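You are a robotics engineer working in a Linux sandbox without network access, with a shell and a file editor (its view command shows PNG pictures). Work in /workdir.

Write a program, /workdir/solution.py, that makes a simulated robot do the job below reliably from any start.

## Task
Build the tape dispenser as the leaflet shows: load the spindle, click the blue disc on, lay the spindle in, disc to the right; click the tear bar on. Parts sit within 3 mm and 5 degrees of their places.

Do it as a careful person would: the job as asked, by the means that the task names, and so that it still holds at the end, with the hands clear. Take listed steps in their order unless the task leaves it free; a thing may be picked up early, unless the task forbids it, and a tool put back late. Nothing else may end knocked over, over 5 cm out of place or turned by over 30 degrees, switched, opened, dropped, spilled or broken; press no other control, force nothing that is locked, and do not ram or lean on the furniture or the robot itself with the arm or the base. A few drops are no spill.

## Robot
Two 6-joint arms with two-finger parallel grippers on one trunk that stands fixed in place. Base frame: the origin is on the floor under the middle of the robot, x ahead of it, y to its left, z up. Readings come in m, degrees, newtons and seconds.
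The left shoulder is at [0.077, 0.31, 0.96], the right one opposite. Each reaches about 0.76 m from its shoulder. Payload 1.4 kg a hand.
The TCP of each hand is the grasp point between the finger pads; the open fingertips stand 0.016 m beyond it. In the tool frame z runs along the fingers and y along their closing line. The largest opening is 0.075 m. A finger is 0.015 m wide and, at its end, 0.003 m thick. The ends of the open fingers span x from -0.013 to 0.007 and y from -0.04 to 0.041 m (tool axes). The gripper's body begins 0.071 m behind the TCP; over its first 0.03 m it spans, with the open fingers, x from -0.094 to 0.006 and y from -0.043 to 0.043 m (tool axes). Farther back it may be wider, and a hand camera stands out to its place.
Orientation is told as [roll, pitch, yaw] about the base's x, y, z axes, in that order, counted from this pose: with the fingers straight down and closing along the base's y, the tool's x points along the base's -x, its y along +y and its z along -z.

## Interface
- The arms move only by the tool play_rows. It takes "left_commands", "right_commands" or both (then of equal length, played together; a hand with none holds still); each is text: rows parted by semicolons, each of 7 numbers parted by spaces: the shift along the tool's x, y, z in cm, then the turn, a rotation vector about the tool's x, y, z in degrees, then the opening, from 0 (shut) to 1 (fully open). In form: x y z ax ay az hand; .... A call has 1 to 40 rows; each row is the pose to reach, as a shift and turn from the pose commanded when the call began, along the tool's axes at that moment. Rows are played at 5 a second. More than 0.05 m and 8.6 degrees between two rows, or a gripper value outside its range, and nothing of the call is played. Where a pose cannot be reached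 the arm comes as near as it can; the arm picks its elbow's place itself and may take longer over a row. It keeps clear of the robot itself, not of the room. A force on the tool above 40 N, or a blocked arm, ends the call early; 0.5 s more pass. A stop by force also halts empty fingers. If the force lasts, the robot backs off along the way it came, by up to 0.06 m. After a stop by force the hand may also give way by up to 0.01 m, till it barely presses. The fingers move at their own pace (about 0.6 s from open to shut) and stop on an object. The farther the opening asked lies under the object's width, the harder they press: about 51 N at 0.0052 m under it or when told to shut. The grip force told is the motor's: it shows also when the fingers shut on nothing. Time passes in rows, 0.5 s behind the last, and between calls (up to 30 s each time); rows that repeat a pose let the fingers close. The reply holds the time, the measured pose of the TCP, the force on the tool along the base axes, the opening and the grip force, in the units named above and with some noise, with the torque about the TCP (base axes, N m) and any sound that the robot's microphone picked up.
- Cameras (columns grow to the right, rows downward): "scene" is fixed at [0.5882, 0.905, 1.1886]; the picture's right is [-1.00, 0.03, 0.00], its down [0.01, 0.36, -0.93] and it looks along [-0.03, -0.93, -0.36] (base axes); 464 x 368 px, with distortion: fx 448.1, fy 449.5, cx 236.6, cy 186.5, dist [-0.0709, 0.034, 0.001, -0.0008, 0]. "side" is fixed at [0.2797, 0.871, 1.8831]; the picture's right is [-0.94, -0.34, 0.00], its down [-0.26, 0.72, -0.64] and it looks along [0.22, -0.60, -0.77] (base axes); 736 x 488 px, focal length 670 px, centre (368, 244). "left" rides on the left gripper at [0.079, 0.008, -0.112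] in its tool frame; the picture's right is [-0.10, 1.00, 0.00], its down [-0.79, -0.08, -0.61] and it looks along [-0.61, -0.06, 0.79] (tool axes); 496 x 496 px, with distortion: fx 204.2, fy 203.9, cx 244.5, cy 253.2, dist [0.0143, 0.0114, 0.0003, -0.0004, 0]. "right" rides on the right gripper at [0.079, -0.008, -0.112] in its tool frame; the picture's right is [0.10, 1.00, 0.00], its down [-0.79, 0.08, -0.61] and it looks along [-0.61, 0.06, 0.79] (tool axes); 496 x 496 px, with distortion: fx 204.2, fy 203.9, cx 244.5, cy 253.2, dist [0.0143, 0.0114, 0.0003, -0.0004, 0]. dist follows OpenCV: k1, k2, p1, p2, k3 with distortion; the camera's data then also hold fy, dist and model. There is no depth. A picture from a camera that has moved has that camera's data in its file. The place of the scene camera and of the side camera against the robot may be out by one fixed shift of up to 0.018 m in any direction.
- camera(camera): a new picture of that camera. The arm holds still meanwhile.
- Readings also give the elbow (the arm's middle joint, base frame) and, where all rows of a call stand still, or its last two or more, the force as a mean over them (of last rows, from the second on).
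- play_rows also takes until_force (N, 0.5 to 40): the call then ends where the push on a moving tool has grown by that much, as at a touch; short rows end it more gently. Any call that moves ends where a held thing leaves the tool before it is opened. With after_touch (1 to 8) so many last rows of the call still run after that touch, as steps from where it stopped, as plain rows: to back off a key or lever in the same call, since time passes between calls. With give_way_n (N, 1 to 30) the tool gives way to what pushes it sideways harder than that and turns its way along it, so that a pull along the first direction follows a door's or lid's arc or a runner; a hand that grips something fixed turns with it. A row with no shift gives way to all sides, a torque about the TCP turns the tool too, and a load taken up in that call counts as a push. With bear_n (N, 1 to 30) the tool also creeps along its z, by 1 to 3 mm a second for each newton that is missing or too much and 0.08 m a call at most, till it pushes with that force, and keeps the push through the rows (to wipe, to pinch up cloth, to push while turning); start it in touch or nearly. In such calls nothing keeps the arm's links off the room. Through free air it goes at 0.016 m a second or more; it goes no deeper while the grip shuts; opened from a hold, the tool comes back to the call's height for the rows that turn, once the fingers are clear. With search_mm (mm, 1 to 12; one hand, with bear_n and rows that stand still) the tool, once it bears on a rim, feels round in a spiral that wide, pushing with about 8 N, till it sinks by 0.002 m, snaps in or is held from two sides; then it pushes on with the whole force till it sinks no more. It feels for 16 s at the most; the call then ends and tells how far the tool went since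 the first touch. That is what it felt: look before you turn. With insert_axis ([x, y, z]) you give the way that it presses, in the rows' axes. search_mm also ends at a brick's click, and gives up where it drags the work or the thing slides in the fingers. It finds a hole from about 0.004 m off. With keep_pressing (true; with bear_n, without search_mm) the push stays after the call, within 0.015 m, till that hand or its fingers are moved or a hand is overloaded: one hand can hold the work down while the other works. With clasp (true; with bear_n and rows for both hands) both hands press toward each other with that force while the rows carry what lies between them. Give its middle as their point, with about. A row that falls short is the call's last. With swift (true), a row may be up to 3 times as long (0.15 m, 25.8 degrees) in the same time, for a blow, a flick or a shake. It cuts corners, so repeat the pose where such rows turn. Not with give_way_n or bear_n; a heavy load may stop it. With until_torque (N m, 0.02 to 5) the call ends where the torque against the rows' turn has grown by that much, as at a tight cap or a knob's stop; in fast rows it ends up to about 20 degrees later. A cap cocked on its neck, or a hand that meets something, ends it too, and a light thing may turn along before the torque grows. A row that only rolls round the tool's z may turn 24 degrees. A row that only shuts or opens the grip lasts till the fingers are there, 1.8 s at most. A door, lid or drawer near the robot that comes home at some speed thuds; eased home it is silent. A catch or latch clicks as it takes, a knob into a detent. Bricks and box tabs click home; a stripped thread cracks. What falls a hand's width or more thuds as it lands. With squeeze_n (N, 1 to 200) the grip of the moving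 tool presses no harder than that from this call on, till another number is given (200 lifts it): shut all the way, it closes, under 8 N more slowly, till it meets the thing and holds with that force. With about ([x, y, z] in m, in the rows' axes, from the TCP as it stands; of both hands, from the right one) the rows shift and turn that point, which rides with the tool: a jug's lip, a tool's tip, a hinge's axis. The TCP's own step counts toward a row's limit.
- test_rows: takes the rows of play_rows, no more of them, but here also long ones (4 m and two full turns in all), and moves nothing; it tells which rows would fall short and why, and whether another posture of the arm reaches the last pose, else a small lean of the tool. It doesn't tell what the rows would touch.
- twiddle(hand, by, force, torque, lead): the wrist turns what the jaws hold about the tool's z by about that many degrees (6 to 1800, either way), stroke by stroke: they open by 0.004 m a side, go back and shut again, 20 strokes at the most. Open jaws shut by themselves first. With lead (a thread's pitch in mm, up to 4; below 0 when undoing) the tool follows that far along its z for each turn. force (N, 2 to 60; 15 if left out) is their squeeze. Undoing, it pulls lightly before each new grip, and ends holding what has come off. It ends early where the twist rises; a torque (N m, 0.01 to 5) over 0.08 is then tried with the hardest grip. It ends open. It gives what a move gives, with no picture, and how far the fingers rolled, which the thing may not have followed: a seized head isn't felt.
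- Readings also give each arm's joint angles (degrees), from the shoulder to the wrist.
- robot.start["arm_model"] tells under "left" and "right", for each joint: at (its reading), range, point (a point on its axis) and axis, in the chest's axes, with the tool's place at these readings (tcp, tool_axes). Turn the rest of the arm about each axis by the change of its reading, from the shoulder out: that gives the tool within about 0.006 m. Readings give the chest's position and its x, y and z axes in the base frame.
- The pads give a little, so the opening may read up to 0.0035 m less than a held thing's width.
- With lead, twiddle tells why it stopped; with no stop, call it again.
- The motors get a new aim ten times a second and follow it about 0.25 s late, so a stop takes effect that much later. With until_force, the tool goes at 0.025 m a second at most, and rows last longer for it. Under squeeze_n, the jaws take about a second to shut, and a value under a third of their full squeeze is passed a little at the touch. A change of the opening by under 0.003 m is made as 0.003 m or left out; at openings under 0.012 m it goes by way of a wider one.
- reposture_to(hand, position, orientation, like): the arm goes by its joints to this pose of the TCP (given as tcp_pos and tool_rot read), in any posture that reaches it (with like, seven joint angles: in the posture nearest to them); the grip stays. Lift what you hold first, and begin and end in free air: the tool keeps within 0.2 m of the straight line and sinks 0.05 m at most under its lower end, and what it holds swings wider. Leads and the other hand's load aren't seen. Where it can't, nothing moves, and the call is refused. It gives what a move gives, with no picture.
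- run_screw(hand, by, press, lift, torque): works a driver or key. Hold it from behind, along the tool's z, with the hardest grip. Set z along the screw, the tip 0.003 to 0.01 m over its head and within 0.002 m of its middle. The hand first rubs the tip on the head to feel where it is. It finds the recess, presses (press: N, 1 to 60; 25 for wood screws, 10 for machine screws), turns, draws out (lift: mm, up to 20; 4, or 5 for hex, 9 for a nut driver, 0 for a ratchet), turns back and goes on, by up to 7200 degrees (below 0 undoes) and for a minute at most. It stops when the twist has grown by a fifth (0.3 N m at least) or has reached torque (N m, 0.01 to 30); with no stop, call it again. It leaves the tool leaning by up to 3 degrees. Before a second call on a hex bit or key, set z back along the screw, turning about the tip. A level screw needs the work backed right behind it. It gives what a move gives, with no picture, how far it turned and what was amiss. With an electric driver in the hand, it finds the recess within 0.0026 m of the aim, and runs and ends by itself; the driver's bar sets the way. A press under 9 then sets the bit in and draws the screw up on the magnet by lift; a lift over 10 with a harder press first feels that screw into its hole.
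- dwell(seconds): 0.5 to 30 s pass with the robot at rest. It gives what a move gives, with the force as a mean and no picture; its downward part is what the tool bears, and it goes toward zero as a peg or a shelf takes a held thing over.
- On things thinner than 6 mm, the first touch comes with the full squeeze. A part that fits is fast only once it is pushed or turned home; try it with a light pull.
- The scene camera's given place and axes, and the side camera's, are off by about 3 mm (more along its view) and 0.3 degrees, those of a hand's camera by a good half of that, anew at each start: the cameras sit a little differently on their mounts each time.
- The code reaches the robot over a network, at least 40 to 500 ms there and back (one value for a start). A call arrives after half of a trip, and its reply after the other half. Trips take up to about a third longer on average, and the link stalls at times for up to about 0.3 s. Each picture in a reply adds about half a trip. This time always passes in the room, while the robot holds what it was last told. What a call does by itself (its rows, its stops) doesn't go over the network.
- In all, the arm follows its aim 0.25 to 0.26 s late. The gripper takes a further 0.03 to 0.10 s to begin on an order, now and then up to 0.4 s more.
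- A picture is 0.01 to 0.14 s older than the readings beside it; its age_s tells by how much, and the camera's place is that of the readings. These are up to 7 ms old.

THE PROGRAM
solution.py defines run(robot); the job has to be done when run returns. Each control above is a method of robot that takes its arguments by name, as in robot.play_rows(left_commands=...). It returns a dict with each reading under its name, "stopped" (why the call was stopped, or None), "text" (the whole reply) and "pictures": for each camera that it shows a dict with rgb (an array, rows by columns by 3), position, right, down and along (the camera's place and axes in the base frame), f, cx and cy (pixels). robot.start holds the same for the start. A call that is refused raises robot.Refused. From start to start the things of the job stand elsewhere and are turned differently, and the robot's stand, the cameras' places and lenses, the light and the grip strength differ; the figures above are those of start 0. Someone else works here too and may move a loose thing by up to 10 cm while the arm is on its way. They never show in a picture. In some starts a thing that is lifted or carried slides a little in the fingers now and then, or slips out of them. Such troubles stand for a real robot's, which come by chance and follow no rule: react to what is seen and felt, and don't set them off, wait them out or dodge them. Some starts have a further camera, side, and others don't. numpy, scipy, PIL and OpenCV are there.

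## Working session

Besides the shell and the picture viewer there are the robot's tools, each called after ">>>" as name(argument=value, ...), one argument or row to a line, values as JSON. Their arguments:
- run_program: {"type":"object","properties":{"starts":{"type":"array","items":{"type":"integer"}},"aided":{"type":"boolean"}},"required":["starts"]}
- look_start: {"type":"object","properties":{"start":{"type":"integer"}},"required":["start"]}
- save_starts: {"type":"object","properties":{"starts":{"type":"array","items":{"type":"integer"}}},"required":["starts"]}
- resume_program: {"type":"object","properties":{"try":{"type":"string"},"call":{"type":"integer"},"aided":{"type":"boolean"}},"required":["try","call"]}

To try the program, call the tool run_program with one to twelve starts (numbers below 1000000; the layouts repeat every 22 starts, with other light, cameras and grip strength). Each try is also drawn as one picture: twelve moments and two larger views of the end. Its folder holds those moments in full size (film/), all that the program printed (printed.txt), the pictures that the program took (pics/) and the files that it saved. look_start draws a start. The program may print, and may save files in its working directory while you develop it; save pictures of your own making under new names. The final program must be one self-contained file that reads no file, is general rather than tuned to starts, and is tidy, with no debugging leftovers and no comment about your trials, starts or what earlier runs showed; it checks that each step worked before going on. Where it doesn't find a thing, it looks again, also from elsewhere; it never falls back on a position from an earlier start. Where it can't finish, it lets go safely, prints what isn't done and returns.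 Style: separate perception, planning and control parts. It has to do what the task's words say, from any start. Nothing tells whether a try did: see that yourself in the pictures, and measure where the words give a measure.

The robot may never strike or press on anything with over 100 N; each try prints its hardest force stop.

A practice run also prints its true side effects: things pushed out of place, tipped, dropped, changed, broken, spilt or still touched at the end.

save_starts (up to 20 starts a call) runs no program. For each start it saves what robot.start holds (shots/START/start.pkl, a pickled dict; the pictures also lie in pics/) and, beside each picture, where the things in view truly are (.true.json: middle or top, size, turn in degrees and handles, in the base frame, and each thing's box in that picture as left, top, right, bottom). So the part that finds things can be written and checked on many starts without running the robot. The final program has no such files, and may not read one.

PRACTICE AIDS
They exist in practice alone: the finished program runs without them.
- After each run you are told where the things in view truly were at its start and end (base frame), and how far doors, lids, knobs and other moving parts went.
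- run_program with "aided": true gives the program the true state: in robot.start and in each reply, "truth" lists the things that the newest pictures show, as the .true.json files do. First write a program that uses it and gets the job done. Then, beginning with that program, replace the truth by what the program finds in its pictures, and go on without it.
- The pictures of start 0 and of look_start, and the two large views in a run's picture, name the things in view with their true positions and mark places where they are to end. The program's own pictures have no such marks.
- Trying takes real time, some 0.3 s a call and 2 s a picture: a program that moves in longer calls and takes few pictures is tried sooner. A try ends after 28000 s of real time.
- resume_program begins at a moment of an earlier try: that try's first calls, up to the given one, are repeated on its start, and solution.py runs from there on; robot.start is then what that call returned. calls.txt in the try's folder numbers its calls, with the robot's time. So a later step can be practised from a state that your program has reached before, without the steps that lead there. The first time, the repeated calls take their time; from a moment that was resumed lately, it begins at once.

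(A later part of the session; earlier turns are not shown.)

```bash
cd /workdir; cat src/e_finder.py src/f_planning.py
```

```text
WORK_AREA = (0.17, 0.68), (-0.56, 0.56)


class Guesser:
    """Suggests poses on the table for one kind of thing from the colours in a picture."""

    def __init__(self, view, table, kind, fixture, others):
        self.view, self.table, self.kind, self.fixture = view, table, kind, fixture
        own = view.colours[..., kind.colours].max(-1)
        ground = view.colours[..., [CLOTH] if fixture else [CLOTH, WOOD, GREEN]].max(-1)
        # 1 for the kind's colour, -1 for what it would lie on, a little under 0 for other known things
        self.evidence = np.where(view.render(others) | view.beyond, -0.01, own - ground).astype("f4")

    def spots(self, count):
        """Where the kind's colour gathers in a patch of about its size."""
        view, kind, radius = self.view, self.kind, self.kind.shape.radius
        spots = np.stack(np.meshgrid(*(np.arange(*span, radius / 6) for span in WORK_AREA), [0]), -1).reshape(-1, 3)
        spokes = turn(Z, np.arange(0, 360, 22.5))[:, :3, 0]

        def share(mask, *radii):
            ring = np.concatenate([spokes * radius * r for r in radii]) + apply(kind.rests[0], kind.shape.middle)
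            pixels = view.project(apply(self.table, spots[:, None] + ring))
            return (view.lookup(cv2.GaussianBlur(mask.astype("f4"), (0, 0), 1.5), pixels) * view.shows(pixels)).mean(1)

        score = share(self.evidence > 0.3, 0.15, 0.35, 0.5, 0.65) * share(self.evidence < 0, 1.1, 1.3, 1.6) ** 4
        for _ in range(count):
            if score.max() > 0.01:
                yield (best := spots[score.argmax()])
                score[np.linalg.norm(spots - best, axis=1) < 1.2 * radius] = 0

    def match(self, T):
        """Slides the silhouette of the kind at pose T over the evidence. Gives the best score and its pose."""
        view, table, shape = self.view, self.table, self.kind.shape
        outline = view.project(apply(table @ T, self.kind.outline))
        low, high = np.maximum(outline.min(0), -100), np.minimum(outline.max(0), view.size + 100)
        if (high - low).min() < 3:
            return 0, T
        step = np.sqrt(np.prod(high - low)) / 32
        gap = int(2 / step)
        border, slide = gap + 3, 24
        counts = ((high - low) / step).astype(int) + 2 * (border + slide) + 2
        grid = np.stack(np.meshgrid(*map(np.arange, counts)), -1) * step + low - (border + slide) * step
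        inner = grid[slide:-slide, slide:-slide]
        covered = view.cast([(shape, table @ T)], view.rays(inner.reshape(-1, 2)))[2] >= 0
        covered = covered.reshape(inner.shape[:2]).astype("f4")
        surround = np.subtract(*(cv2.dilate(covered, np.ones((2 * width + 1,) * 2)) for width in (border, gap)))
        patch = cv2.remap(self.evidence, grid.astype("f4"), None, cv2.INTER_LINEAR)
        scores = cv2.matchTemplate(patch, covered, cv2.TM_CCORR) / (covered.sum() + 1)
        scores -= 0.8 * cv2.matchTemplate(np.maximum(patch + 0.3, 0), surround, cv2.TM_CCORR) / (surround.sum() + 1)
        offset = (np.array(np.unravel_index(scores.argmax(), scores.shape))[::-1] - slide) * step
        middle, eye = apply(T, shape.middle[None]), inverse(table)[:3, 3]
        ray = view.rays(view.project(apply(table, middle)) + offset)[0] @ table[:3, :3]
        return scores.max(), pose(p=eye + ray * (middle[0, 2] - eye[2]) / min(ray[2], -0.05) - middle[0]) @ T

    def poses(self, spot):
        """The resting poses near a spot whose silhouettes fit best."""
        kind, rated, best = self.kind, [], []
        for rest in kind.rests:
            span = 360 / len(kind.symmetry) if abs(rest[2, 2]) > 0.99 else 360
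            turns = pose(p=spot + (not self.fixture) * BOARD_TOP * MM * Z) @ turn(Z, np.arange(0, span, 15)) @ rest
            rough = sorted(map(self.match, turns), key=lambda item: -item[0])
            rated += [self.match(T) for _, T in rough[:12 if self.fixture else 4]]
        rated.sort(key=lambda item: -item[0])
        for score, T in rated:
            inside = all(low < x < high for x, (low, high) in zip(T[:2, 3], WORK_AREA))
            if inside and score > max(0.1, 0.6 * rated[0][0]) and not any(self.alike(T, other) for other in best):
                best.append(T)
        return best[:4]

    def alike(self, a, b):
        gap = twist_of(inverse(a) @ b @ self.kind.symmetry)
        near = np.linalg.norm(gap[:, :3], axis=1) < max(0.02, self.kind.shape.radius / 3)
        return (near & (np.linalg.norm(gap[:, 3:], axis=1) < 25 * DEG)).any()


class Look:
    """Brings the scene up to date with one picture: follows known things and finds missing or moved ones."""

    ENOUGH_POINTS, DOUBTFUL = 20, 0.33

    def __init__(self, scene, picture, side):
        scene.read_arm(side, camera_pose(picture) @ inverse(scene.mounts[side]))
        self.scene, self.view = scene, View(picture, side, scene)
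        self.fit, self.seen, self.missed = Fit(scene, self.view), set(), set()
        self.fingers = scene.opening[side] > FULL_OPENING - MM

    def update(self, wanted, options=None):
        """Afterwards, seen and missed hold the things that were and weren't where the scene has them.

        options: a thing that has just been let go, the poses on its parent that it may have, and their deviation.
        """
        scene, fit = self.scene, self.fit
        if options:
            self.align([name for name in scene.known() if name not in scene.riders(options[0])])
            self.choose(*options)
        start = fit.save()
        self.align(scene.known())
        doubtful = [name for name in scene.known() if self.doubted(name)]
        if doubtful:
            fit.restore(start)
            self.align([name for name in scene.known() if name not in doubtful])
        for name in sorted(doubtful, key=lambda name: len(scene.ancestors(name))):
            if self.doubted(name) and not self.follow(name) and not (name in wanted and self.relocate(name)):
                self.missed.add(name)
        for name in KINDS:
            if name in wanted and name not in scene.found:
                self.relocate(name)
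        if "tear bar" in set(wanted) & scene.found - self.missed and scene.nodes["tear bar"].parent == "table":
            self.find_blade()
        fit.drop(self.missed)
        fit.run([name for name in scene.known() if name not in self.missed], 2, self.fingers)
        fit.commit()
        self.seen = {name for name, edges in fit.matched.items() if len(edges.points) >= self.ENOUGH_POINTS}
        return self

    def align(self, names):
        def vague(name):
            T = self.scene.relative(name, self.view.camera)
            blur = np.sqrt(np.trace(self.scene.uncertainty(name, self.view.camera)[:3, :3])) / np.linalg.norm(T[:3, 3])
            return blur > 0.025 and self.view.shows(self.view.project(T[:3, 3]))

        self.fit.run(names, 0 if any(map(vague, names)) else 1, self.fingers)

    def doubted(self, name):
        support = self.fit.support([name])
        return len(support) >= self.ENOUGH_POINTS and support.mean() < self.DOUBTFUL

    def sure(self, name):
        """Grey and black things need more proof than coloured ones, since much else looks like them."""
        support = self.fit.support([name])
        needed = 0.5 if name in FIXTURES or KINDS[name].colours[0] in (BLACK, GREY, CREAM) else 0.38
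        return len(support) >= self.ENOUGH_POINTS and support.sum() > needed * (len(support) + 5)

    def merit(self, name):
        return np.sum(self.fit.support(self.scene.riders(name), creases=True) - 0.3)

    def slack(self, name, T, shift_mm, turn_degrees):
        """How far a thing at pose T may be off. The boards and the base stay flat on the table."""
        if name not in FIXTURES:
            return spread(shift_mm, turn_degrees)
        return np.kron(np.eye(2), np.abs(T[:3, :3].T)) @ spread((shift_mm, shift_mm, 0.2), (0.05, 0.05, turn_degrees))

    def follow(self, name):
        """Tries whether the thing has only shifted a little."""
        scene, fit, before = self.scene, self.fit, self.fit.save()
        for stage, size in ((1, 5), (0, 15)):
            scene.loosen(name, self.slack(name, scene.pose(name), size, size))
            fit.run(scene.riders(name), stage)
            if self.sure(name):
                return True
            fit.restore(before)
        return False

    def choose(self, name, poses, deviation):
        scene, fit, rated = self.scene, self.fit, []
        before = fit.save()
        for T in poses:
            fit.restore(before)
            fit.put(name, scene.nodes[name].parent, T, deviation)
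            fit.run(scene.riders(name))
            rated.append((self.merit(name), fit.save()))
        fit.restore(max(rated, key=lambda item: item[0])[1])

    def relocate(self, name):
        """Tries the thing wherever the colours suggest and keeps the best sure pose."""
        scene, fit, before, fixture = self.scene, self.fit, self.fit.save(), name in FIXTURES
        group = [name] + scene.riders(name)
        others = [body for other, body in fit.bodies().items() if other not in group and (fixture or other not in FIXTURES)]
        guesser = Guesser(self.view, scene.relative("table", self.view.camera), KINDS[name], fixture, others)
        fit.drop(group)
        fresh, best = fit.save(), (0, before)
        for spot in guesser.spots(2 if fixture else 4):
            for T in guesser.poses(spot):
                fit.restore(fresh)
                fit.put(name, "table", T, self.slack(name, T, 20, 6))
                if name == "plate board":
                    self.fill_holder()
                fit.run(scene.riders(name), 0 if fixture else 1)
                if self.sure(name) and not self.taken(name) and (merit := self.merit(name)) > best[0]:
                    best = merit, fit.save()
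        fit.restore(best[1])
        return best[1] is not before

    def taken(self, name):
        """Whether the thing would stand in the air, or in the place of another."""
        scene, T = self.scene, self.scene.relative(name, "table")
        middle = apply(T, KINDS[name].shape.middle)
        rivals = [other for other in scene.known() if other != name and (other in FIXTURES) == (name in FIXTURES)
                  and scene.nodes[other].parent == "table"]
        gaps = [np.linalg.norm(apply(scene.relative(other, "table"), KINDS[other].shape.middle) - middle) for other in rivals]
        return abs(apply(T, KINDS[name].outline)[:, 2].min() - 0.012) > 0.035 or min(gaps, default=1) < 0.012

    def fill_holder(self):
        for name, side in zip(PLATES, (1, -1)):
            if name not in self.scene.found:
                self.fit.put(name, "plate board", shift(HOLDER_X * MM, side * HOLDER_Y * MM, BOARD_TOP * MM), spread(0.5, 1))

    def glint(self):
        """How much brighter the tear bar is where its blade should be. A hidden blade counts a little."""
        bodies = self.fit.bodies()
        corners = self.view.project(apply(bodies["tear bar"][1], KINDS["tear bar"].outline))
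        grid = np.stack(np.meshgrid(*np.linspace(corners.min(0), corners.max(0), 60).T), -1).reshape(-1, 2)
        _, colours, owners = self.view.cast(list(bodies.values()), self.view.rays(grid))
        own = (owners == list(bodies).index("tear bar")) & self.view.shows(grid)
        light = np.log(self.view.lookup(self.view.rgb, grid).min(1).clip(0) + 6)
        blade, body = light[own & (colours == STEEL)], light[own & (colours == BLACK)]
        return blade.mean() - np.percentile(body, 70) if len(blade) > 0.03 * len(body) > 0 else 0.15

    def find_blade(self):
        """The bar's outline is nearly the same on each long side, so the blade has to tell how it lies."""
        scene, fit, name = self.scene, self.fit, "tear bar"
        if len(fit.support([name])) < self.ENOUGH_POINTS or self.glint() > 0.25:
            return
        start, centre = fit.save(), shift(z=BAR_TOP / 2 * MM)
        best, now = (self.glint() + 0.06, start), scene.nodes[name].local @ centre
        level = pose(frame(now[:3, 1], Z, (1, 2)), now[:3, 3])
        for T in level @ turn(Y, [0, 90, -90]) @ inverse(centre):
            fit.restore(start)
            fit.put(name, "table", T, spread(4, (6, 2.5, 6)))
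            fit.run([name])
            if self.sure(name) and (glint := self.glint()) > best[0]:
                best = glint, fit.save()
        fit.restore(best[1])


# ======================================================================================
# Planning
# ======================================================================================

Grip = namedtuple("Grip", "tool width opening cost")
# A thing enters its seat from above by depth; the fingers can take it only to within short of its place.
# A long, narrow fit is entered by one end first: end leads from its middle to that end.
Seat = namedtuple("Seat", "parent local depth short end", defaults=[0, None])
Transfer = namedtuple("Transfer", "cost side grip")

STAND_OFF, LIFT, HOVER = 0.055, 0.05, 0.025


def grips(anchor, closing, approach, reach, width, gap, pitches=range(-60, 61, 10), cost=0.0):
    """Grips on a point of a thing (mm), pitched about the closing line. The fingers end that far beyond the point."""
    family = []
    for way, pitch in product((1, -1), pitches):
        along = FINGER_TIP - (reach - 7 * abs(np.sin(pitch * DEG))) / np.cos(pitch * DEG)
        tool = pose(frame(approach, way * closing, (2, 1)), np.array(anchor) * MM) @ turn(Y, pitch) @ shift(-MM, 0, -along * MM)
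        family.append(Grip(tool, width * MM, min((width + 2 * gap) * MM, FULL_OPENING), cost + (pitch / 35) ** 2))
    return family


ROLL_GRIPS = grips((43.2, 0, 6), X, -Z, 6, 10.5, 9)
PLATE_GRIPS = grips((0, 0, 58), Y, -Z, 14, 8, 9) + grips((13, 0, 78), Y, -Z, 14, 8, 9, range(-55, 56, 10), cost=1)
GRIPS = {
    "first plate": PLATE_GRIPS,
    "second plate": PLATE_GRIPS,
    "spindle": grips((0, 0, 127), Y, -Z, 10, PIN, 16),
    "red roll": ROLL_GRIPS,
    "yellow roll": ROLL_GRIPS,
    "spacer": grips((42, 0, 3), X, -Z, 4.5, 8, 9),
    "disc": grips((0, 0, 10), Y, -Z, 5, 42, 9),
    "tear bar": grips((0, 0, 9), X, -Z, 6.5, 18, 10) + grips((0, 0, 7.5), Y, -Z, 6, 70, 3, cost=2),
    "reel": grips((0, 0, 133), Y, -Z, 8, PIN, 16, (-60, -50, -40, -30, 30, 40, 50, 60)),
}

RINGS = ("red roll", "spacer", "yellow roll")


def ring_seat(foot, height, gripped):
    depth = DRUM_TOP - foot
    return Seat("spindle", shift(z=(foot + height / 2) * MM), depth * MM, (depth - height + gripped + 1) * MM)


def slot_seat(y):
    return Seat("base", shift(SLOT_X * MM, y * MM, SLOT_FLOOR * MM), (BASE_TOP - SLOT_FLOOR) * MM, end=28 * MM * X)


SEATS = {
    "red roll": ring_seat(FLANGE_TOP, 24, 12),
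    "spacer": ring_seat(FLANGE_TOP + 24, 10, 6.5),
    "yellow roll": ring_seat(FLANGE_TOP + 34, 24, 12),
    "left slot": slot_seat(SLOT_Y),
    "right slot": slot_seat(-SLOT_Y),
    "socket": Seat("roll board", shift(*np.multiply(SOCKET, MM), (SOCKET_TOP - KEY_DEPTH - KEY_FOOT) * MM), 35 * MM),
    "boss": Seat("spindle", shift(z=DRUM_TOP * MM), (SPINDLE_TOP - DRUM_TOP) * MM),
    "notches": Seat("base", shift(SLOT_X * MM, 0, (SLOT_FLOOR + NOTCH_FLOOR + PIN / 2) * MM) @ turn(X, 90)
                    @ shift(z=-(KEY_FOOT + BOSS_TOP) / 2 * MM), (PLATE_TOP - NOTCH_FLOOR + 15) * MM),
    "ridge": Seat("base", shift(POST_X * MM, 0, POST_TOP * MM), (RIDGE_TOP - POST_TOP) * MM, end=29 * MM * Y),
}


class Planner:
    """Chooses grips and paths that the arms can reach and that keep clear of the things and the room."""

    # The robot's platform and the other arm, where it is parked.
    ROBOT = {side: Shape().box(-70, 0, 420, 1000, 0, 925, GREY).box(150, -SIGN[side] * 480, 330, 240, 1000, 1400, GREY)
             for side in SIDES}

    def __init__(self, scene):
        self.scene = scene

    def gaps(self, side, angles, opening, load=(), ignore=()):
        """For each obstacle, the least room left to the arm and to what it carries at any of these joint angles."""
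        scene = self.scene
        spheres = [hand_spheres(opening)]
        spheres += [np.insert(apply(scene.relative(name, side), KINDS[name].outline[::2]), 3, MM, 1) for name in load]
        spheres = np.concatenate(spheres)
        joints = scene.kinematics[side].chain(angles)[1]
        forearm = joints[:, 3:4] + np.linspace(0, 0.6, 4)[:, None] * (joints[:, 2:3] - joints[:, 3:4])
        points = np.concatenate([apply(scene.hand_at(side, angles), spheres[:, :3]), forearm], 1).reshape(-1, 3)
        radii = np.tile(np.r_[spheres[:, 3], [0.045] * 4], len(angles))
        height = points[:, 2] - scene.pose("table")[2, 3]
        back = max((apply(scene.pose(name), KINDS[name].outline)[:, 0].max() for name in scene.known()), default=0.55)
        gaps = {"table": (height - radii).min(), "leaflet": (back + 0.025 + 0.27 * height - points[:, 0] - radii).min()}
        bodies = {name: (KINDS[name].shape, scene.pose(name)) for name in scene.known() if name not in (*load, *ignore)}
        for name, (shape, T) in (bodies | {"robot": (self.ROBOT[side], pose())}).items():
            local = apply(inverse(T), points)
            near = np.maximum(shape.low - local, local - shape.high).max(-1) - radii < 0.03
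            gaps[name] = (shape.distance(local[near]) - radii[near]).min(initial=0.03)
        return gaps

    def strain(self, side, angles):
        """How awkward a series of postures is; infinite out of reach."""
        margin = self.scene.kinematics[side].margin(angles).min(-1)
        wrist = np.mean((angles[..., 4] / DEG / 50) ** 2 + (angles[..., 5] / DEG / 110) ** 2, -1)
        return np.where(margin > 3, (np.maximum(22 - margin, 0) / 10) ** 2 + wrist, np.inf)

    def stance(self, side, tools, opening, rise, work, ignore=()):
        """The cost and the number of the best of these tool poses, each with its way in and its way up.

        The fingers may come close to the work; from all else the arm had better keep a distance.
        """
        ways = np.stack([tools @ shift(z=-back) for back in (0, 0.01, 0.025, STAND_OFF)] + [shift(z=rise) @ tools], 1)
        angles = self.scene.angles_for(side, ways)
        strains, best = self.strain(side, angles), (np.inf, 0)
        for k in np.argsort(strains):
            if strains[k] >= best[0]:
                break
            gaps = self.gaps(side, angles[k], opening, ignore=ignore)
            crowding = sum(max(1 - gap / (0.004 if name in work else 0.015), 0) ** 2 for name, gap in gaps.items())
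            if min(gaps.values()) > 0:
                best = min(best, (strains[k] + 3 * crowding, k))
        return best

    def placing(self, side, name, tool, width, seat):
        """The cost and the pose of the best way to hold the thing in its seat, with the tool placed so on it."""
        poses = seat.local @ KINDS[name].symmetry
        cost, k = self.stance(side, shift(z=seat.short) @ self.scene.pose(seat.parent) @ poses @ tool, width + 0.008,
                              seat.depth - seat.short + HOVER, [seat.parent], self.scene.riders(name))
        return cost, poses[k]

    def picking(self, side, name, grip):
        """The cost of the best way to take the thing with this grip, and the tool's place on the thing."""
        tools = KINDS[name].symmetry @ grip.tool
        cost, k = self.stance(side, self.scene.pose(name) @ tools, grip.opening, LIFT, self.scene.riders(name))
        return cost, tools[k]

    def transfer(self, name, family, seat, sides=SIDES):
        """The best arm and grip to bring the thing into its seat, or None."""
        best = Transfer(np.inf, None, None)
        for grip, side in product(sorted(family, key=lambda grip: grip.cost), sides):
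            cost = grip.cost
            if cost < best.cost:
                more, tool = self.picking(side, name, grip)
                cost += more
            if cost < best.cost:
                cost += self.placing(side, name, grip.tool, grip.width, seat)[0]
            if cost < best.cost:
                best = Transfer(cost, side, grip._replace(tool=tool))
        return best if best.side else None

    def raised(self, side, angles, level):
        """The posture with the tool at that height or above, drawn in toward the shoulder where reach demands."""
        kinematics = self.scene.kinematics[side]
        T = kinematics.forward(angles)
        if T[2, 3] >= level:
            return angles
        inward = unit((kinematics.root - T[:3, 3]) * (1, 1, 0))
        options = kinematics.solve(pose(p=(level - T[2, 3]) * Z + np.outer(np.arange(0, 0.15, 0.01), inward)) @ T)
        return options[np.minimum(kinematics.margin(options), 3).argmax()]

    def route(self, side, start, goal, opening, load=()):
        """Joint angles to pass through: up as far as needed, across, and down."""
        kinematics, best = self.scene.kinematics[side], (-np.inf, None)
        ends = self.gaps(side, np.array([start, goal]), opening, load)
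        for level in np.arange(0.78, 1.12, 0.03):
            corners = np.array([start, self.raised(side, start, level), self.raised(side, goal, level), goal])
            path = np.concatenate([np.linspace(a, b, 2 + int(np.abs(b - a).max() / DEG / 3)) for a, b in zip(corners, corners[1:])])
            if kinematics.margin(corners[1:3]).min() >= min(0, kinematics.margin(corners[::3]).min()):
                gaps = self.gaps(side, path, opening, load)
                shortfall = min(gap - min(ends[name] - 2 * MM, 0.02) for name, gap in gaps.items())
                if shortfall > best[0]:
                    best = shortfall, corners
                if shortfall >= 0:
                    break
        return best[1]
```

```bash
cd /workdir; cat src/g_arm.py src/h_hands.py; echo ------; cat dev/harness.py; echo -----; cat dev/e5.py; cat dev/build.sh dev/last.sh dev/show.py dev/ed.py
```

```text
# ======================================================================================
# Control
# ======================================================================================

class Setback(Exception):
    """A step didn't go as planned; the job takes stock and tries again."""


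class Arm:
    """Moves one arm by its joints, allowing for their friction and their softness."""

    STIFFNESS = np.array([250, 320, 400, 15, 17, 15])  # N m per radian
    # How far each joint rests behind its command after turning backward, and forward. Refined while working.
    LAG = np.array([[-0.25, -0.35, 0.0, -0.5, -0.6, -0.6], [0.25, 0.1, 0.55, 0.55, 0.6, 0.8]]) * DEG
    ROW_SHIFT, ROW_TURN, ROWS_PER_CALL = 0.04, 6 * DEG, 26

    def __init__(self, robot, scene, side):
        self.robot, self.scene, self.side, self.kinematics = robot, scene, side, scene.kinematics[side]
        self.take(robot.start)
        self.command, self.command_known = self.angles, False
        self.opening, self.lag, self.preload, self.clicks = FULL_OPENING, self.LAG.copy(), np.zeros(6), 0

    @property
    def pose(self):
        return self.scene.pose(self.side)

    def take(self, reply):
        self.reading = read_pose(reply, self.side)
        self.angles = self.scene.read_arm(self.side, self.reading)
        self.force = np.array(reply.get(self.side + "_mean force", reply[self.side + "_contact_force"]))
        self.width = self.scene.opening[self.side] = reply[self.side + "_opening"]
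        self.scene.flex(self.side, max(self.force[2] - 1.5, 0))

    def synchronise(self):
        """Rows count from the commanded pose, which a stop leaves unknown. This sets it anew, in free air."""
        if not self.command_known:
            position, command = self.reading[:3, 3], self.kinematics.solve(self.reading)
            orientation = Rotation.from_matrix(self.reading[:3, :3] @ DOWN).as_euler("xyz", degrees=True)
            try:
                self.take(self.robot.reposture_to(hand=self.side, position=position.tolist(), orientation=orientation.tolist()))
            except self.robot.Refused:
                return
            self.command, self.command_known = command, True

    def play(self, commands, **options):
        for first in range(0, len(commands), self.ROWS_PER_CALL):
            part = np.array(commands[first:first + self.ROWS_PER_CALL])
            twists = twist_of(inverse(self.kinematics.forward(self.command)) @ self.kinematics.forward(part))
            rows = np.c_[twists[:, :3] * 100, twists[:, 3:] / DEG, np.full(len(part), self.opening / FULL_OPENING)]
            text = ";".join(" ".join(f"{value:.4f}" for value in row) for row in rows)
            reply = self.robot.play_rows(**{self.side + "_commands": text}, **options)
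            self.take(reply)
            self.command = part[-1]
            self.clicks += "click" in reply["text"]
            if reply["stopped"]:
                self.command, self.command_known, self.preload = self.angles, False, np.zeros(6)
                raise Setback(f"the {self.side} arm stopped: {reply['stopped']}")
        return reply

    def timed(self, corners, pace):
        """One set of joint angles per row along the corners, starting and ending gently."""
        fine = np.concatenate([np.linspace(a, b, 20, endpoint=False) for a, b in zip(corners, corners[1:])] + [corners[-1:]])
        poses = self.kinematics.forward(fine)
        steps = twist_of(inverse(poses[:-1]) @ poses[1:])
        shifts, turns = np.linalg.norm(steps[:, :3], axis=1), np.linalg.norm(steps[:, 3:], axis=1)
        way = np.r_[0, np.cumsum(np.maximum(shifts / self.ROW_SHIFT, turns / self.ROW_TURN) + 1e-9)]
        time = np.linspace(0, 1, 3 + int(1.5 * way[-1] / pace))
        return np.stack([np.interp(way[-1] * time**2 * (3 - 2 * time), way, joint) for joint in fine.T], 1)

    def move(self, corners, pace=1.0, push=None):
        """Goes through these joint angles, and ends pushing with that force (base axes) if one is given."""
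        path, preload = self.timed(np.array([self.angles, *corners]), pace), np.zeros(6)
        if push is not None:
            preload = push @ self.kinematics.jacobian(path[-1], self.kinematics.forward(path[-1])[:3, 3])[:3] / self.STIFFNESS
        rows = max(len(path), 2 + int(np.abs(preload - self.preload).max() / (1.5 * DEG)))
        path = np.stack([np.interp(np.linspace(0, len(path) - 1, rows), np.arange(len(path)), joint) for joint in path.T], 1)
        offset, commands = self.command - self.angles - self.preload, []
        for before, angles, extra in zip(path, path[1:], np.linspace(self.preload, preload, rows)[1:]):
            offset = np.clip(offset + 8 * (angles - before), *self.lag)
            commands.append(angles + offset + extra)
        self.preload = preload
        self.play(commands + commands[-1:] * 2)
        return np.isclose(offset, self.lag)

    def glide(self, corners, pace=1.0):
        """A move through free air; where it ends tells more about the joints' lag."""
        in_use = self.move(corners, pace)
        error = np.clip(corners[-1] - self.angles, -DEG, DEG)
        self.lag = np.clip(self.lag + (0.25 + 0.35 * in_use) * error * in_use.any(0), -3 * DEG, 3 * DEG)
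        self.lag.sort(0)

    def line(self, tool):
        """Joint angles along the straight way to a pose."""
        start = self.scene.hand_at(self.side, self.angles)
        angles = self.scene.angles_for(self.side, start @ pose_of(np.linspace(0, twist_of(inverse(start) @ tool), 5)[1:]))
        if self.kinematics.margin(angles).min() < -8:
            raise Setback(f"out of the {self.side} arm's reach")
        return angles

    def miss(self, tool):
        """How far the hand is from a pose, in base axes: its shift and its turn."""
        return (twist_of(inverse(self.pose) @ tool).reshape(2, 3) @ self.pose[:3, :3].T).ravel()

    def settle(self, tool, within=(1.5 * MM, 2.5 * MM), tries=4, pace=0.4):
        """Goes straight to a pose and corrects till it is met, sideways and in height."""
        for _ in range(tries):
            self.glide(self.line(tool), pace)
            miss = self.miss(tool)
            if np.linalg.norm(miss[:2]) < within[0] and abs(miss[2]) < within[1] and np.linalg.norm(miss[3:]) < DEG:
                break

    def relax(self):
        self.move([self.angles], push=np.zeros(3))

    def grip(self, opening):
        self.opening = opening
        self.play([self.command] * 5)


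class Fitting:
    """Works a held thing into its seat by sight and touch. Offsets count from its place, along the parent's axes."""

    STEP, CLOSE, LEAN, TOUCH = 6 * MM, 1.5 * MM, 10, 3.5

    def __init__(self, hands, arm, name, seat, goal):
        self.hands, self.arm, self.scene, self.name, self.seat, self.goal = hands, arm, arm.scene, name, seat, goal
        # The point of the thing that leads, how far it is kept aside, and how the thing leans about it.
        self.point, self.aside, self.lean = goal[:3, 3], np.zeros(3), pose()
        self.tight = np.array([X, Y])

    def tool(self, height):
        local = pose(p=self.point + self.aside + height * Z) @ self.lean @ pose(p=-self.point) @ self.goal
        return self.scene.pose(self.seat.parent) @ local @ self.scene.relative(self.arm.side, self.name)

    def offset(self):
        return apply(self.scene.relative(self.name, self.seat.parent) @ inverse(self.goal), self.point) - self.point

    def height(self):
        return self.offset()[2]

    def look(self):
        self.hands.look(self.arm, self.seat.parent)

    def go(self, height, force=0, pace=0.1):
        self.arm.move(self.arm.line(self.tool(height)), pace, push=-force * Z)

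    def aim(self, height, within):
        """Holds the thing at that height and corrects till it is seen to be in line."""
        for _ in range(4):
            self.arm.settle(self.tool(height), (within, 2.5 * MM), tries=2)
            self.look()
            if np.linalg.norm(self.tight @ (self.offset() - self.aside)) < within:
                break

    def descend(self, bottom):
        """Lowers the thing step by step till it is there or held up."""
        while (before := self.height()) > bottom + self.CLOSE:
            self.go(max(bottom - self.CLOSE, before - self.STEP))
            if self.arm.force[2] > self.TOUCH or self.height() < bottom + self.CLOSE:
                self.look()
                if self.height() > max(before - self.CLOSE, bottom + self.CLOSE):
                    return False
        return True

    def sink(self, bottom, within=0.7 * MM, tries=10):
        """Each time the thing is held up, lifts it off and tries again a little farther from the first aim."""
        aside, height = self.aside, self.seat.depth
        for k in range(tries):
            bias = np.array([np.cos(2.4 * k), np.sin(2.4 * k), 0]) * np.sqrt(max(k - 1, 0)) * within
            self.aside = aside + bias @ self.tight.T @ self.tight
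            self.aim(height + 3.5 * MM, within)
            if self.descend(bottom):
                return
            height = self.height()
            self.go(height + 3 * MM)
        raise Setback(f"the {self.name} doesn't go in")

    def dip(self, inset):
        """Leans the thing so that the end nearer the camera leads, that far inside the seat's end."""
        eye = self.scene.relative(self.arm.side + " camera", self.seat.parent)[:3, 3]
        end = self.seat.end * np.sign(self.seat.end @ (eye - self.point))
        self.point, self.aside, self.tight = self.point + end, -inset * unit(end), np.cross(Z, unit(end))[None]
        self.lean = turn(self.tight[0], self.LEAN)

    def straighten(self, inset):
        """With the leading end in, slides it against the seat's end and rights the thing there."""
        height, lean, outward = self.height(), twist_of(self.lean), np.cross(self.tight[0], Z)
        self.aside = inset * outward + self.offset() @ self.tight.T @ self.tight
        for share, deeper in ((1, 0), (0.5, 2), (0, 5)):
            self.lean = pose_of(share * lean)
            self.go(height - deeper * MM, pace=0.15)
        self.point, self.aside, self.tight = self.goal[:3, 3], np.zeros(3), np.array([X, Y])
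        self.look()


class Hands:
    """The skills of both arms: looking, picking up, carrying, fitting and letting go."""

    # Places of the left hand, as x, y, z, pitch and inward yaw; the right hand's are mirrored.
    PARK = (0.24, 0.45, 1.05, -20, 25)
    LOOKOUTS = ((0.26, 0.22, 1.07, -25, 0), (0.40, 0.12, 1.02, -12, 10), (0.42, 0.30, 1.01, -10, -10), (0.25, 0.26, 1.0, 0, 0))

    def __init__(self, robot):
        self.robot, self.scene = robot, Scene(robot.start)
        self.planner = Planner(self.scene)
        self.arms = {side: Arm(robot, self.scene, side) for side in SIDES}

    def look(self, arm, *wanted, options=None):
        for name in self.held(arm)[:1]:
            self.scene.loosen(name, spread((0.3, 0.1, 0.3), (0.3, 1, 0.3)), self.scene.relative(arm.side, name))
        picture = self.robot.camera(camera=arm.side)["pictures"][arm.side]
        return Look(self.scene, picture, arm.side).update(wanted, options)

    def held(self, arm):
        return sorted(self.scene.riders(arm.side), key=lambda name: len(self.scene.ancestors(name)))

    def travel(self, arm, goal):
        """Takes the arm to these joint angles, round all that is in the way."""
        arm.synchronise()
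        arm.glide(self.planner.route(arm.side, arm.angles, goal, arm.width, self.held(arm))[1:])

    def station(self, arm, place):
        x, y, z, pitch, yaw = place
        goal = arm.kinematics.solve(tool_pose((x, SIGN[arm.side] * y, z), (0, pitch, -SIGN[arm.side] * yaw)))
        if np.abs(goal - arm.angles).max() > 3 * DEG:
            self.travel(arm, goal)

    def use(self, side):
        """Parks the other arm and gives this one."""
        self.station(self.arms[SIDES[side == "left"]], self.PARK)
        return self.arms[side]

    def survey(self, *wanted):
        """Looks from one place after another till all these things have been seen."""
        missing = set(wanted)
        for place, side in product(self.LOOKOUTS, SIDES):
            arm = self.use(side)
            self.station(arm, place)
            missing -= self.look(arm, *missing).seen
            if not missing and place is not self.LOOKOUTS[0]:
                return
        raise Setback("can't see the " + ", ".join(sorted(missing)))

    def pick(self, name, plan):
        scene, grip, arm = self.scene, plan.grip, self.use(plan.side)
        arm.opening = FULL_OPENING
        self.travel(arm, scene.angles_for(arm.side, scene.pose(name) @ grip.tool @ shift(z=-STAND_OFF)))
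        for back, opening in ((0.022, grip.opening), (0, grip.opening)):
            before = scene.pose(name) @ grip.tool
            if name not in self.look(arm, name).seen:
                raise Setback(f"the {name} isn't where it was")
            tool = scene.pose(name) @ grip.tool
            moved = twist_of(inverse(before) @ tool)
            if np.linalg.norm(moved[:3]) > 0.015 or np.linalg.norm(moved[3:]) > 15 * DEG:
                raise Setback(f"the {name} has moved")
            arm.opening = opening
            if not back:
                arm.settle(tool @ shift(z=-0.022), tries=1)
            arm.settle(tool @ shift(z=-back), tries=3 if not back else 1, pace=0.25)
        arm.grip(0)
        if not -3.5 * MM < arm.width - grip.width < 2.5 * MM:
            raise Setback(f"the fingers didn't close on the {name}")
        scene.loosen(name, spread((0.6, 1.5, 0.6), (2, 1.2, 2)), scene.relative(arm.side, name))
        scene.attach(name, arm.side)
        rows = (adjoint(inverse(grip.tool)) @ scene.sensitivity(name, arm.side))[1::2]
        scene.constrain(rows, -twist_of(scene.relative(name, arm.side) @ grip.tool)[1::2], spread(0.3, 0.8)[1::2])
        self.look(arm)
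        arm.move(arm.line(shift(z=LIFT) @ arm.pose), pace=0.3)
        self.look(arm)
        return arm

    def hover(self, arm, name, seat):
        """Brings the held thing over its seat."""
        cost, goal = self.planner.placing(arm.side, name, self.scene.relative(arm.side, name), arm.width, seat)
        fitting = Fitting(self, arm, name, seat, goal)
        self.travel(arm, self.scene.angles_for(arm.side, fitting.tool(seat.depth + HOVER)))
        self.look(arm, seat.parent)
        return fitting

    def release(self, fitting):
        """Lets go, backs away and looks how far down the thing has gone."""
        scene, arm, name, seat = self.scene, fitting.arm, fitting.name, fitting.seat
        arm.relax()
        heights = np.arange(0, max(fitting.height(), 0) + 4 * MM, 6 * MM)
        scene.attach(name, seat.parent)
        arm.grip(min(arm.width + 0.012, FULL_OPENING))
        arm.move(arm.line(arm.pose @ shift(z=-STAND_OFF)), pace=0.3)
        self.look(arm, name, options=(name, shift(z=heights) @ fitting.goal, spread((0.7, 0.7, 3), (2, 2, 1))))
------


# ---- development harness ----
import pickle as _pickle, time as _time, traceback as _tb, os as _os, sys as _sys, io as _io
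np.set_printoptions(precision=1, suppress=True, linewidth=200)
_U = np.array([1000] * 3 + [1 / DEG] * 3)
_LOG = open('dev.txt', 'w')
def say(*a): print(*a, file=_LOG, flush=True)
class Recorder:
    def __init__(s, robot, first=0):
        s._r = robot; s.start = robot.start; s.Refused = robot.Refused; s.n = first; s.truth = {}; s.last = None
    def __getattr__(s, name):
        f = getattr(s._r, name)
        def call(**kw):
            s.n += 1
            try: rep = f(**kw)
            except s.Refused as e:
                say(s.n, name, 'REFUSED', e); raise
            s.last = rep
            if name == 'camera': s.truth = rep.get('truth') or {}
            else:
                extra = {k: v for k, v in rep.items() if not k.startswith(('left', 'right', 'chest', 'text', 'truth', 'pictures', 'time_s')) and v}
                if extra: say('   !', s.n, extra)
            return rep
        return call
_CLASSES = {}
class _P(_pickle.Pickler):
    def persistent_id(s, o):
        if isinstance(o, Recorder): return 'robot'
        if isinstance(o, type) and globals().get(o.__name__) is o and o.__module__ == Scene.__module__: return 'class ' + o.__name__
    def reducer_override(s, o):
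        if not isinstance(o, (type, Recorder)) and globals().get(type(o).__name__) is type(o) and type(o).__module__ == Scene.__module__:
            if isinstance(o, tuple): return type(o), tuple(o)
            import copyreg; return copyreg._reconstructor, (type(o), object, None), dict(vars(o))
        return NotImplemented
def dump(o, name):
    with open(name, 'wb') as f: _P(f).dump(o)
def load(name, robot=None):
    class Un(_pickle.Unpickler):
        def persistent_load(s, i): return robot if i == 'robot' else globals()[i[6:]]
    return Un(open(name, 'rb')).load()
def checkpoint(H, tag, **more):
    dump((H, more), 'ck_%03d.pkl' % H.robot.n); say('CHECKPOINT', H.robot.n, tag)
_look = Hands.look
def _dev_look(self, arm, *wanted, **kw):
    _os.makedirs('looks', exist_ok=True); before = _io.BytesIO(); _P(before).dump(self.scene); t = _time.time()
    L = _look(self, arm, *wanted, **kw); n = self.robot.n
    dump((before.getvalue(), self.robot.last['pictures'][arm.side], arm.side, wanted, self.scene, self.robot.truth), 'looks/%03d.pkl' % n)
    sup = {m: L.fit.support([m]) for m in (*wanted, *self.held(arm)) if m in self.scene.found} if len(wanted) < 4 else {}
    say('%3d look %s %.1fs' % (n, arm.side[0], _time.time() - t), ' '.join('%s %d/%.2f' % (m, len(v), v.mean() if len(v) else 0) for m, v in sup.items()), 'MISSED %s' % L.missed if L.missed else '',
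        *[truth_of(self, m) for m in (self.held(arm) or wanted)[:1]])
    return L
Hands.look = _dev_look
_move = Arm.move
def _dev_move(self, corners, *a, **k):
    try: return _move(self, corners, *a, **k)
    finally:
        say('%3d move %s' % (self.robot.n, self.side[0]), 'at', self.pose[:3, 3] * 1000, 'miss', self.miss(self.scene.hand_at(self.side, corners[-1])) * _U, 'F', self.force, 'w %.1f' % (self.width * 1000))
Arm.move = _dev_move
def off(H, name, parent, goal):
    sc = H.scene; T = sc.relative(name, parent); G = sc.pose(parent)
    d = twist_of(inverse(goal) @ T); R = goal[:3, :3]; sd = np.sqrt(np.diag(sc.uncertainty(name, parent)))
    return 'off %s sd %s' % (np.r_[R @ d[:3], R @ d[3:]] * _U, sd * _U)
def true(H, word): return [(t['centre'], t['yaw'], t['tilt']) for t in (H.robot.truth['things'] if isinstance(H.robot.truth, dict) and H.robot.truth else H.robot.truth) if t['name'] == word]
def resume(robot, run, n):
    import glob
    robot = Recorder(robot, n); H, more = load(glob.glob('/workdir/runs/%s*/ck_%03d.pkl' % (run, n))[0], robot); return H, more
def brief(rep): return ' / '.join(l for l in rep['text'].split('\n') if not l.startswith(('left', 'right', 'chest', 'truth')))[:600]
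def inspect(H, arm, name, point, views, at=(0.40, 0.0, 0.97)):
    """Holds a point of the thing in front of the other hand's camera. views: (azimuth, elevation, range) of the camera."""
    sc = H.scene; other = H.arms[SIDES[arm.side == 'left']]; at = np.array(at)
    T = pose(p=at - apply(sc.pose(name), np.array(point) * MM)) @ arm.pose; H.travel(arm, sc.angles_for(arm.side, T))
    own = apply(arm.pose, hand_spheres(arm.width)[:, :3]); rad = hand_spheres(arm.width)[:, 3]
    own = np.r_[own, apply(sc.pose(name), KINDS[name].outline)]; rad = np.r_[rad, np.zeros(len(KINDS[name].outline))]
    S = hand_spheres(FULL_OPENING); other.synchronise()
    for az, el, r in views:
        d = rotation(az * SIGN[other.side] * DEG * Z) @ np.array([np.cos(el * DEG), 0, np.sin(el * DEG)]); best = (-9, None)
        for spin, off_axis in product(range(0, 360, 15), (20, 30, 38)):
            cam = pose(frame(-d, Z, (2, 1)), at + r * d) @ turn(Z, spin) @ turn(X, -off_axis); tool = cam @ inverse(sc.mounts[other.side])
            q = sc.angles_for(other.side, tool); P = apply(tool, S[:, :3])
            gap = (np.linalg.norm(P[:, None] - own, axis=2) - rad - S[:, 3:]).min()
            score = min(other.kinematics.margin(q) / 15, gap / 0.04, min(H.planner.gaps(other.side, q[None], FULL_OPENING).values()) / 0.03)
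            if score > best[0]: best = score, q, tool
        say('inspect', az, el, r, best[0])
        if best[0] > 0.4:
            other.glide([sc.angles_for(other.side, pose(p=0.08 * d) @ best[2])]); other.glide([best[1]]); H.look(other); other.glide([sc.angles_for(other.side, pose(p=0.08 * d) @ best[2])])
    H.station(other, H.PARK)

_go = Fitting.go; _flook = Fitting.look
def _fit_say(f, tag):
    d = twist_of(f.scene.relative(f.name, f.seat.parent) @ inverse(f.goal)); say('%3d   %s' % (f.arm.robot.n, tag), 'off', f.offset() * 1000, 'rot', d[3:] / DEG, 'F', f.arm.force)
def _dev_go(f, height, force=0, *a, **k):
    Arm.move = _move
    try: _go(f, height, force, *a, **k)
    finally: Arm.move = _dev_move; _fit_say(f, 'go %.1f/%d' % (height * 1000, force))
def _dev_flook(f):
    _flook(f); _fit_say(f, 'seen')
Fitting.go = _dev_go; Fitting.look = _dev_flook
_QUIET = [True]
def _dev_move(self, corners, *a, **k):
    try: return _move(self, corners, *a, **k)
    finally:
        if not _QUIET[0]: say('%3d move %s' % (self.robot.n, self.side[0]), 'at', self.pose[:3, 3] * 1000, 'miss', self.miss(self.scene.hand_at(self.side, corners[-1])) * _U, 'F', self.force, 'w %.1f' % (self.width * 1000))
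Arm.move = _dev_move
_PEEK = [False]; _WORD = {'first plate': 'side plate', 'second plate': 'side plate', 'spindle': 'tape spindle', 'red roll': 'red tape roll', 'yellow roll': 'yellow tape roll', 'spacer': 'spacer ring', 'disc': 'blue end disc', 'tear bar': 'tear bar'}

def truth_of(H, name):
    sc = H.scene; tr = H.robot.truth; tr = tr['things'] if isinstance(tr, dict) and tr else tr
    if name not in _WORD or name not in sc.found: return ''
    T = sc.pose(name); mid = apply(T, np.array([0, 0, 0.0075]) if name == 'tear bar' else KINDS[name].shape.middle)
    t = min((t for t in tr if t['name'] == _WORD[name]), key=lambda t: np.linalg.norm(t['centre'] - mid), default=None)
    return '' if t is None else 'true-est %s low %.0f tilt %s/%.0f' % ((t['centre'] - mid) * 1000, t['foot_top_z'][0] * 1000, t['tilt'], angle_between(T[:3, 2], Z))
-----
def run(robot):
    robot = Recorder(robot); H = Hands(robot); sc = H.scene
    try:
        H.survey(*KINDS); checkpoint(H, 'survey')
        for name, key in (('first plate', 'left slot'), ('second plate', 'right slot'), ('red roll',) * 2, ('spacer',) * 2, ('yellow roll',) * 2):
            seat = SEATS[key]; arm = H.pick(name, H.planner.transfer(name, GRIPS[name], seat)); checkpoint(H, 'picked ' + name, side=arm.side)
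            f = H.hover(arm, name, seat)
            if seat.end is not None:
                f.dip(5 * MM); f.sink(seat.depth - 6 * MM); f.straighten(5 * MM); say(f.descend(8 * MM))
            else: f.sink(seat.short, 1.2 * MM)
            H.release(f); say('RELEASED', off(H, name, seat.parent, f.goal)); checkpoint(H, name + ' in')
        name = 'disc'; seat = SEATS['boss']; arm = H.pick(name, H.planner.transfer(name, GRIPS[name], seat)); checkpoint(H, 'picked ' + name, side=arm.side)
    except Exception: _tb.print_exc()
#!/bin/bash
cd /workdir; cat src/*.py ${1:+dev/harness.py dev/$1} > solution.py; python -m py_compile solution.py
#!/bin/bash
cd /workdir; R=$(ls -d runs/${1}* | tail -1); echo $R; cat $R/printed.txt; cat $R/dev.txt
# show.py RUN half scale cols n1 n2 ...   (n with r = raw, n@name = centred on thing)
from dl import *
R=rundir(sys.argv[1]); half=int(sys.argv[2]); s=float(sys.argv[3]); cols=int(sys.argv[4]); ims=[]
for a in sys.argv[5:]:
    a,_,at=a.partition('@'); raw=a.endswith('r'); n=int(a.rstrip('r'))
    before,p,side,wanted,sc,tr=load(f'{R}/looks/{n:03d}.pkl'); v=View(p,side,sc); fit=Fit(sc,v)
    if at:
        at,*loc=at.split(','); nm=[k for k in KINDS if at in k][0]; c=v.project(apply(sc.relative(nm,v.camera),np.array(loc,float)*MM if loc else KINDS[nm].shape.middle))
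    else: c=v.project(apply(sc.relative(side,v.camera),np.array([0,0,0.04])))
    x,y=np.clip(c-half,0,496-2*half).astype(int); box=(x,y,x+2*half,y+2*half)
    ims.append(label(np.clip(crop(v.rgb,box,s)*1.2,0,255).astype('u1'),a) if raw else overlay(fit,box,s,a,1.2))
save('a',grid(ims,cols))
import glob
def sub(f,a,b,n=1):
    p=glob.glob('/workdir/src/'+f+'*')[0]; s=open(p).read(); assert a in s,a; assert n==0 or s.count(a)==n,(s.count(a),a); open(p,'w').write(s.replace(a,b))
def between(f,a,b,new):
    p=glob.glob('/workdir/src/'+f+'*')[0]; s=open(p).read(); i=s.index(a); j=s.index(b,i+1) if b else len(s); open(p,'w').write(s[:i]+new+s[j:])
```

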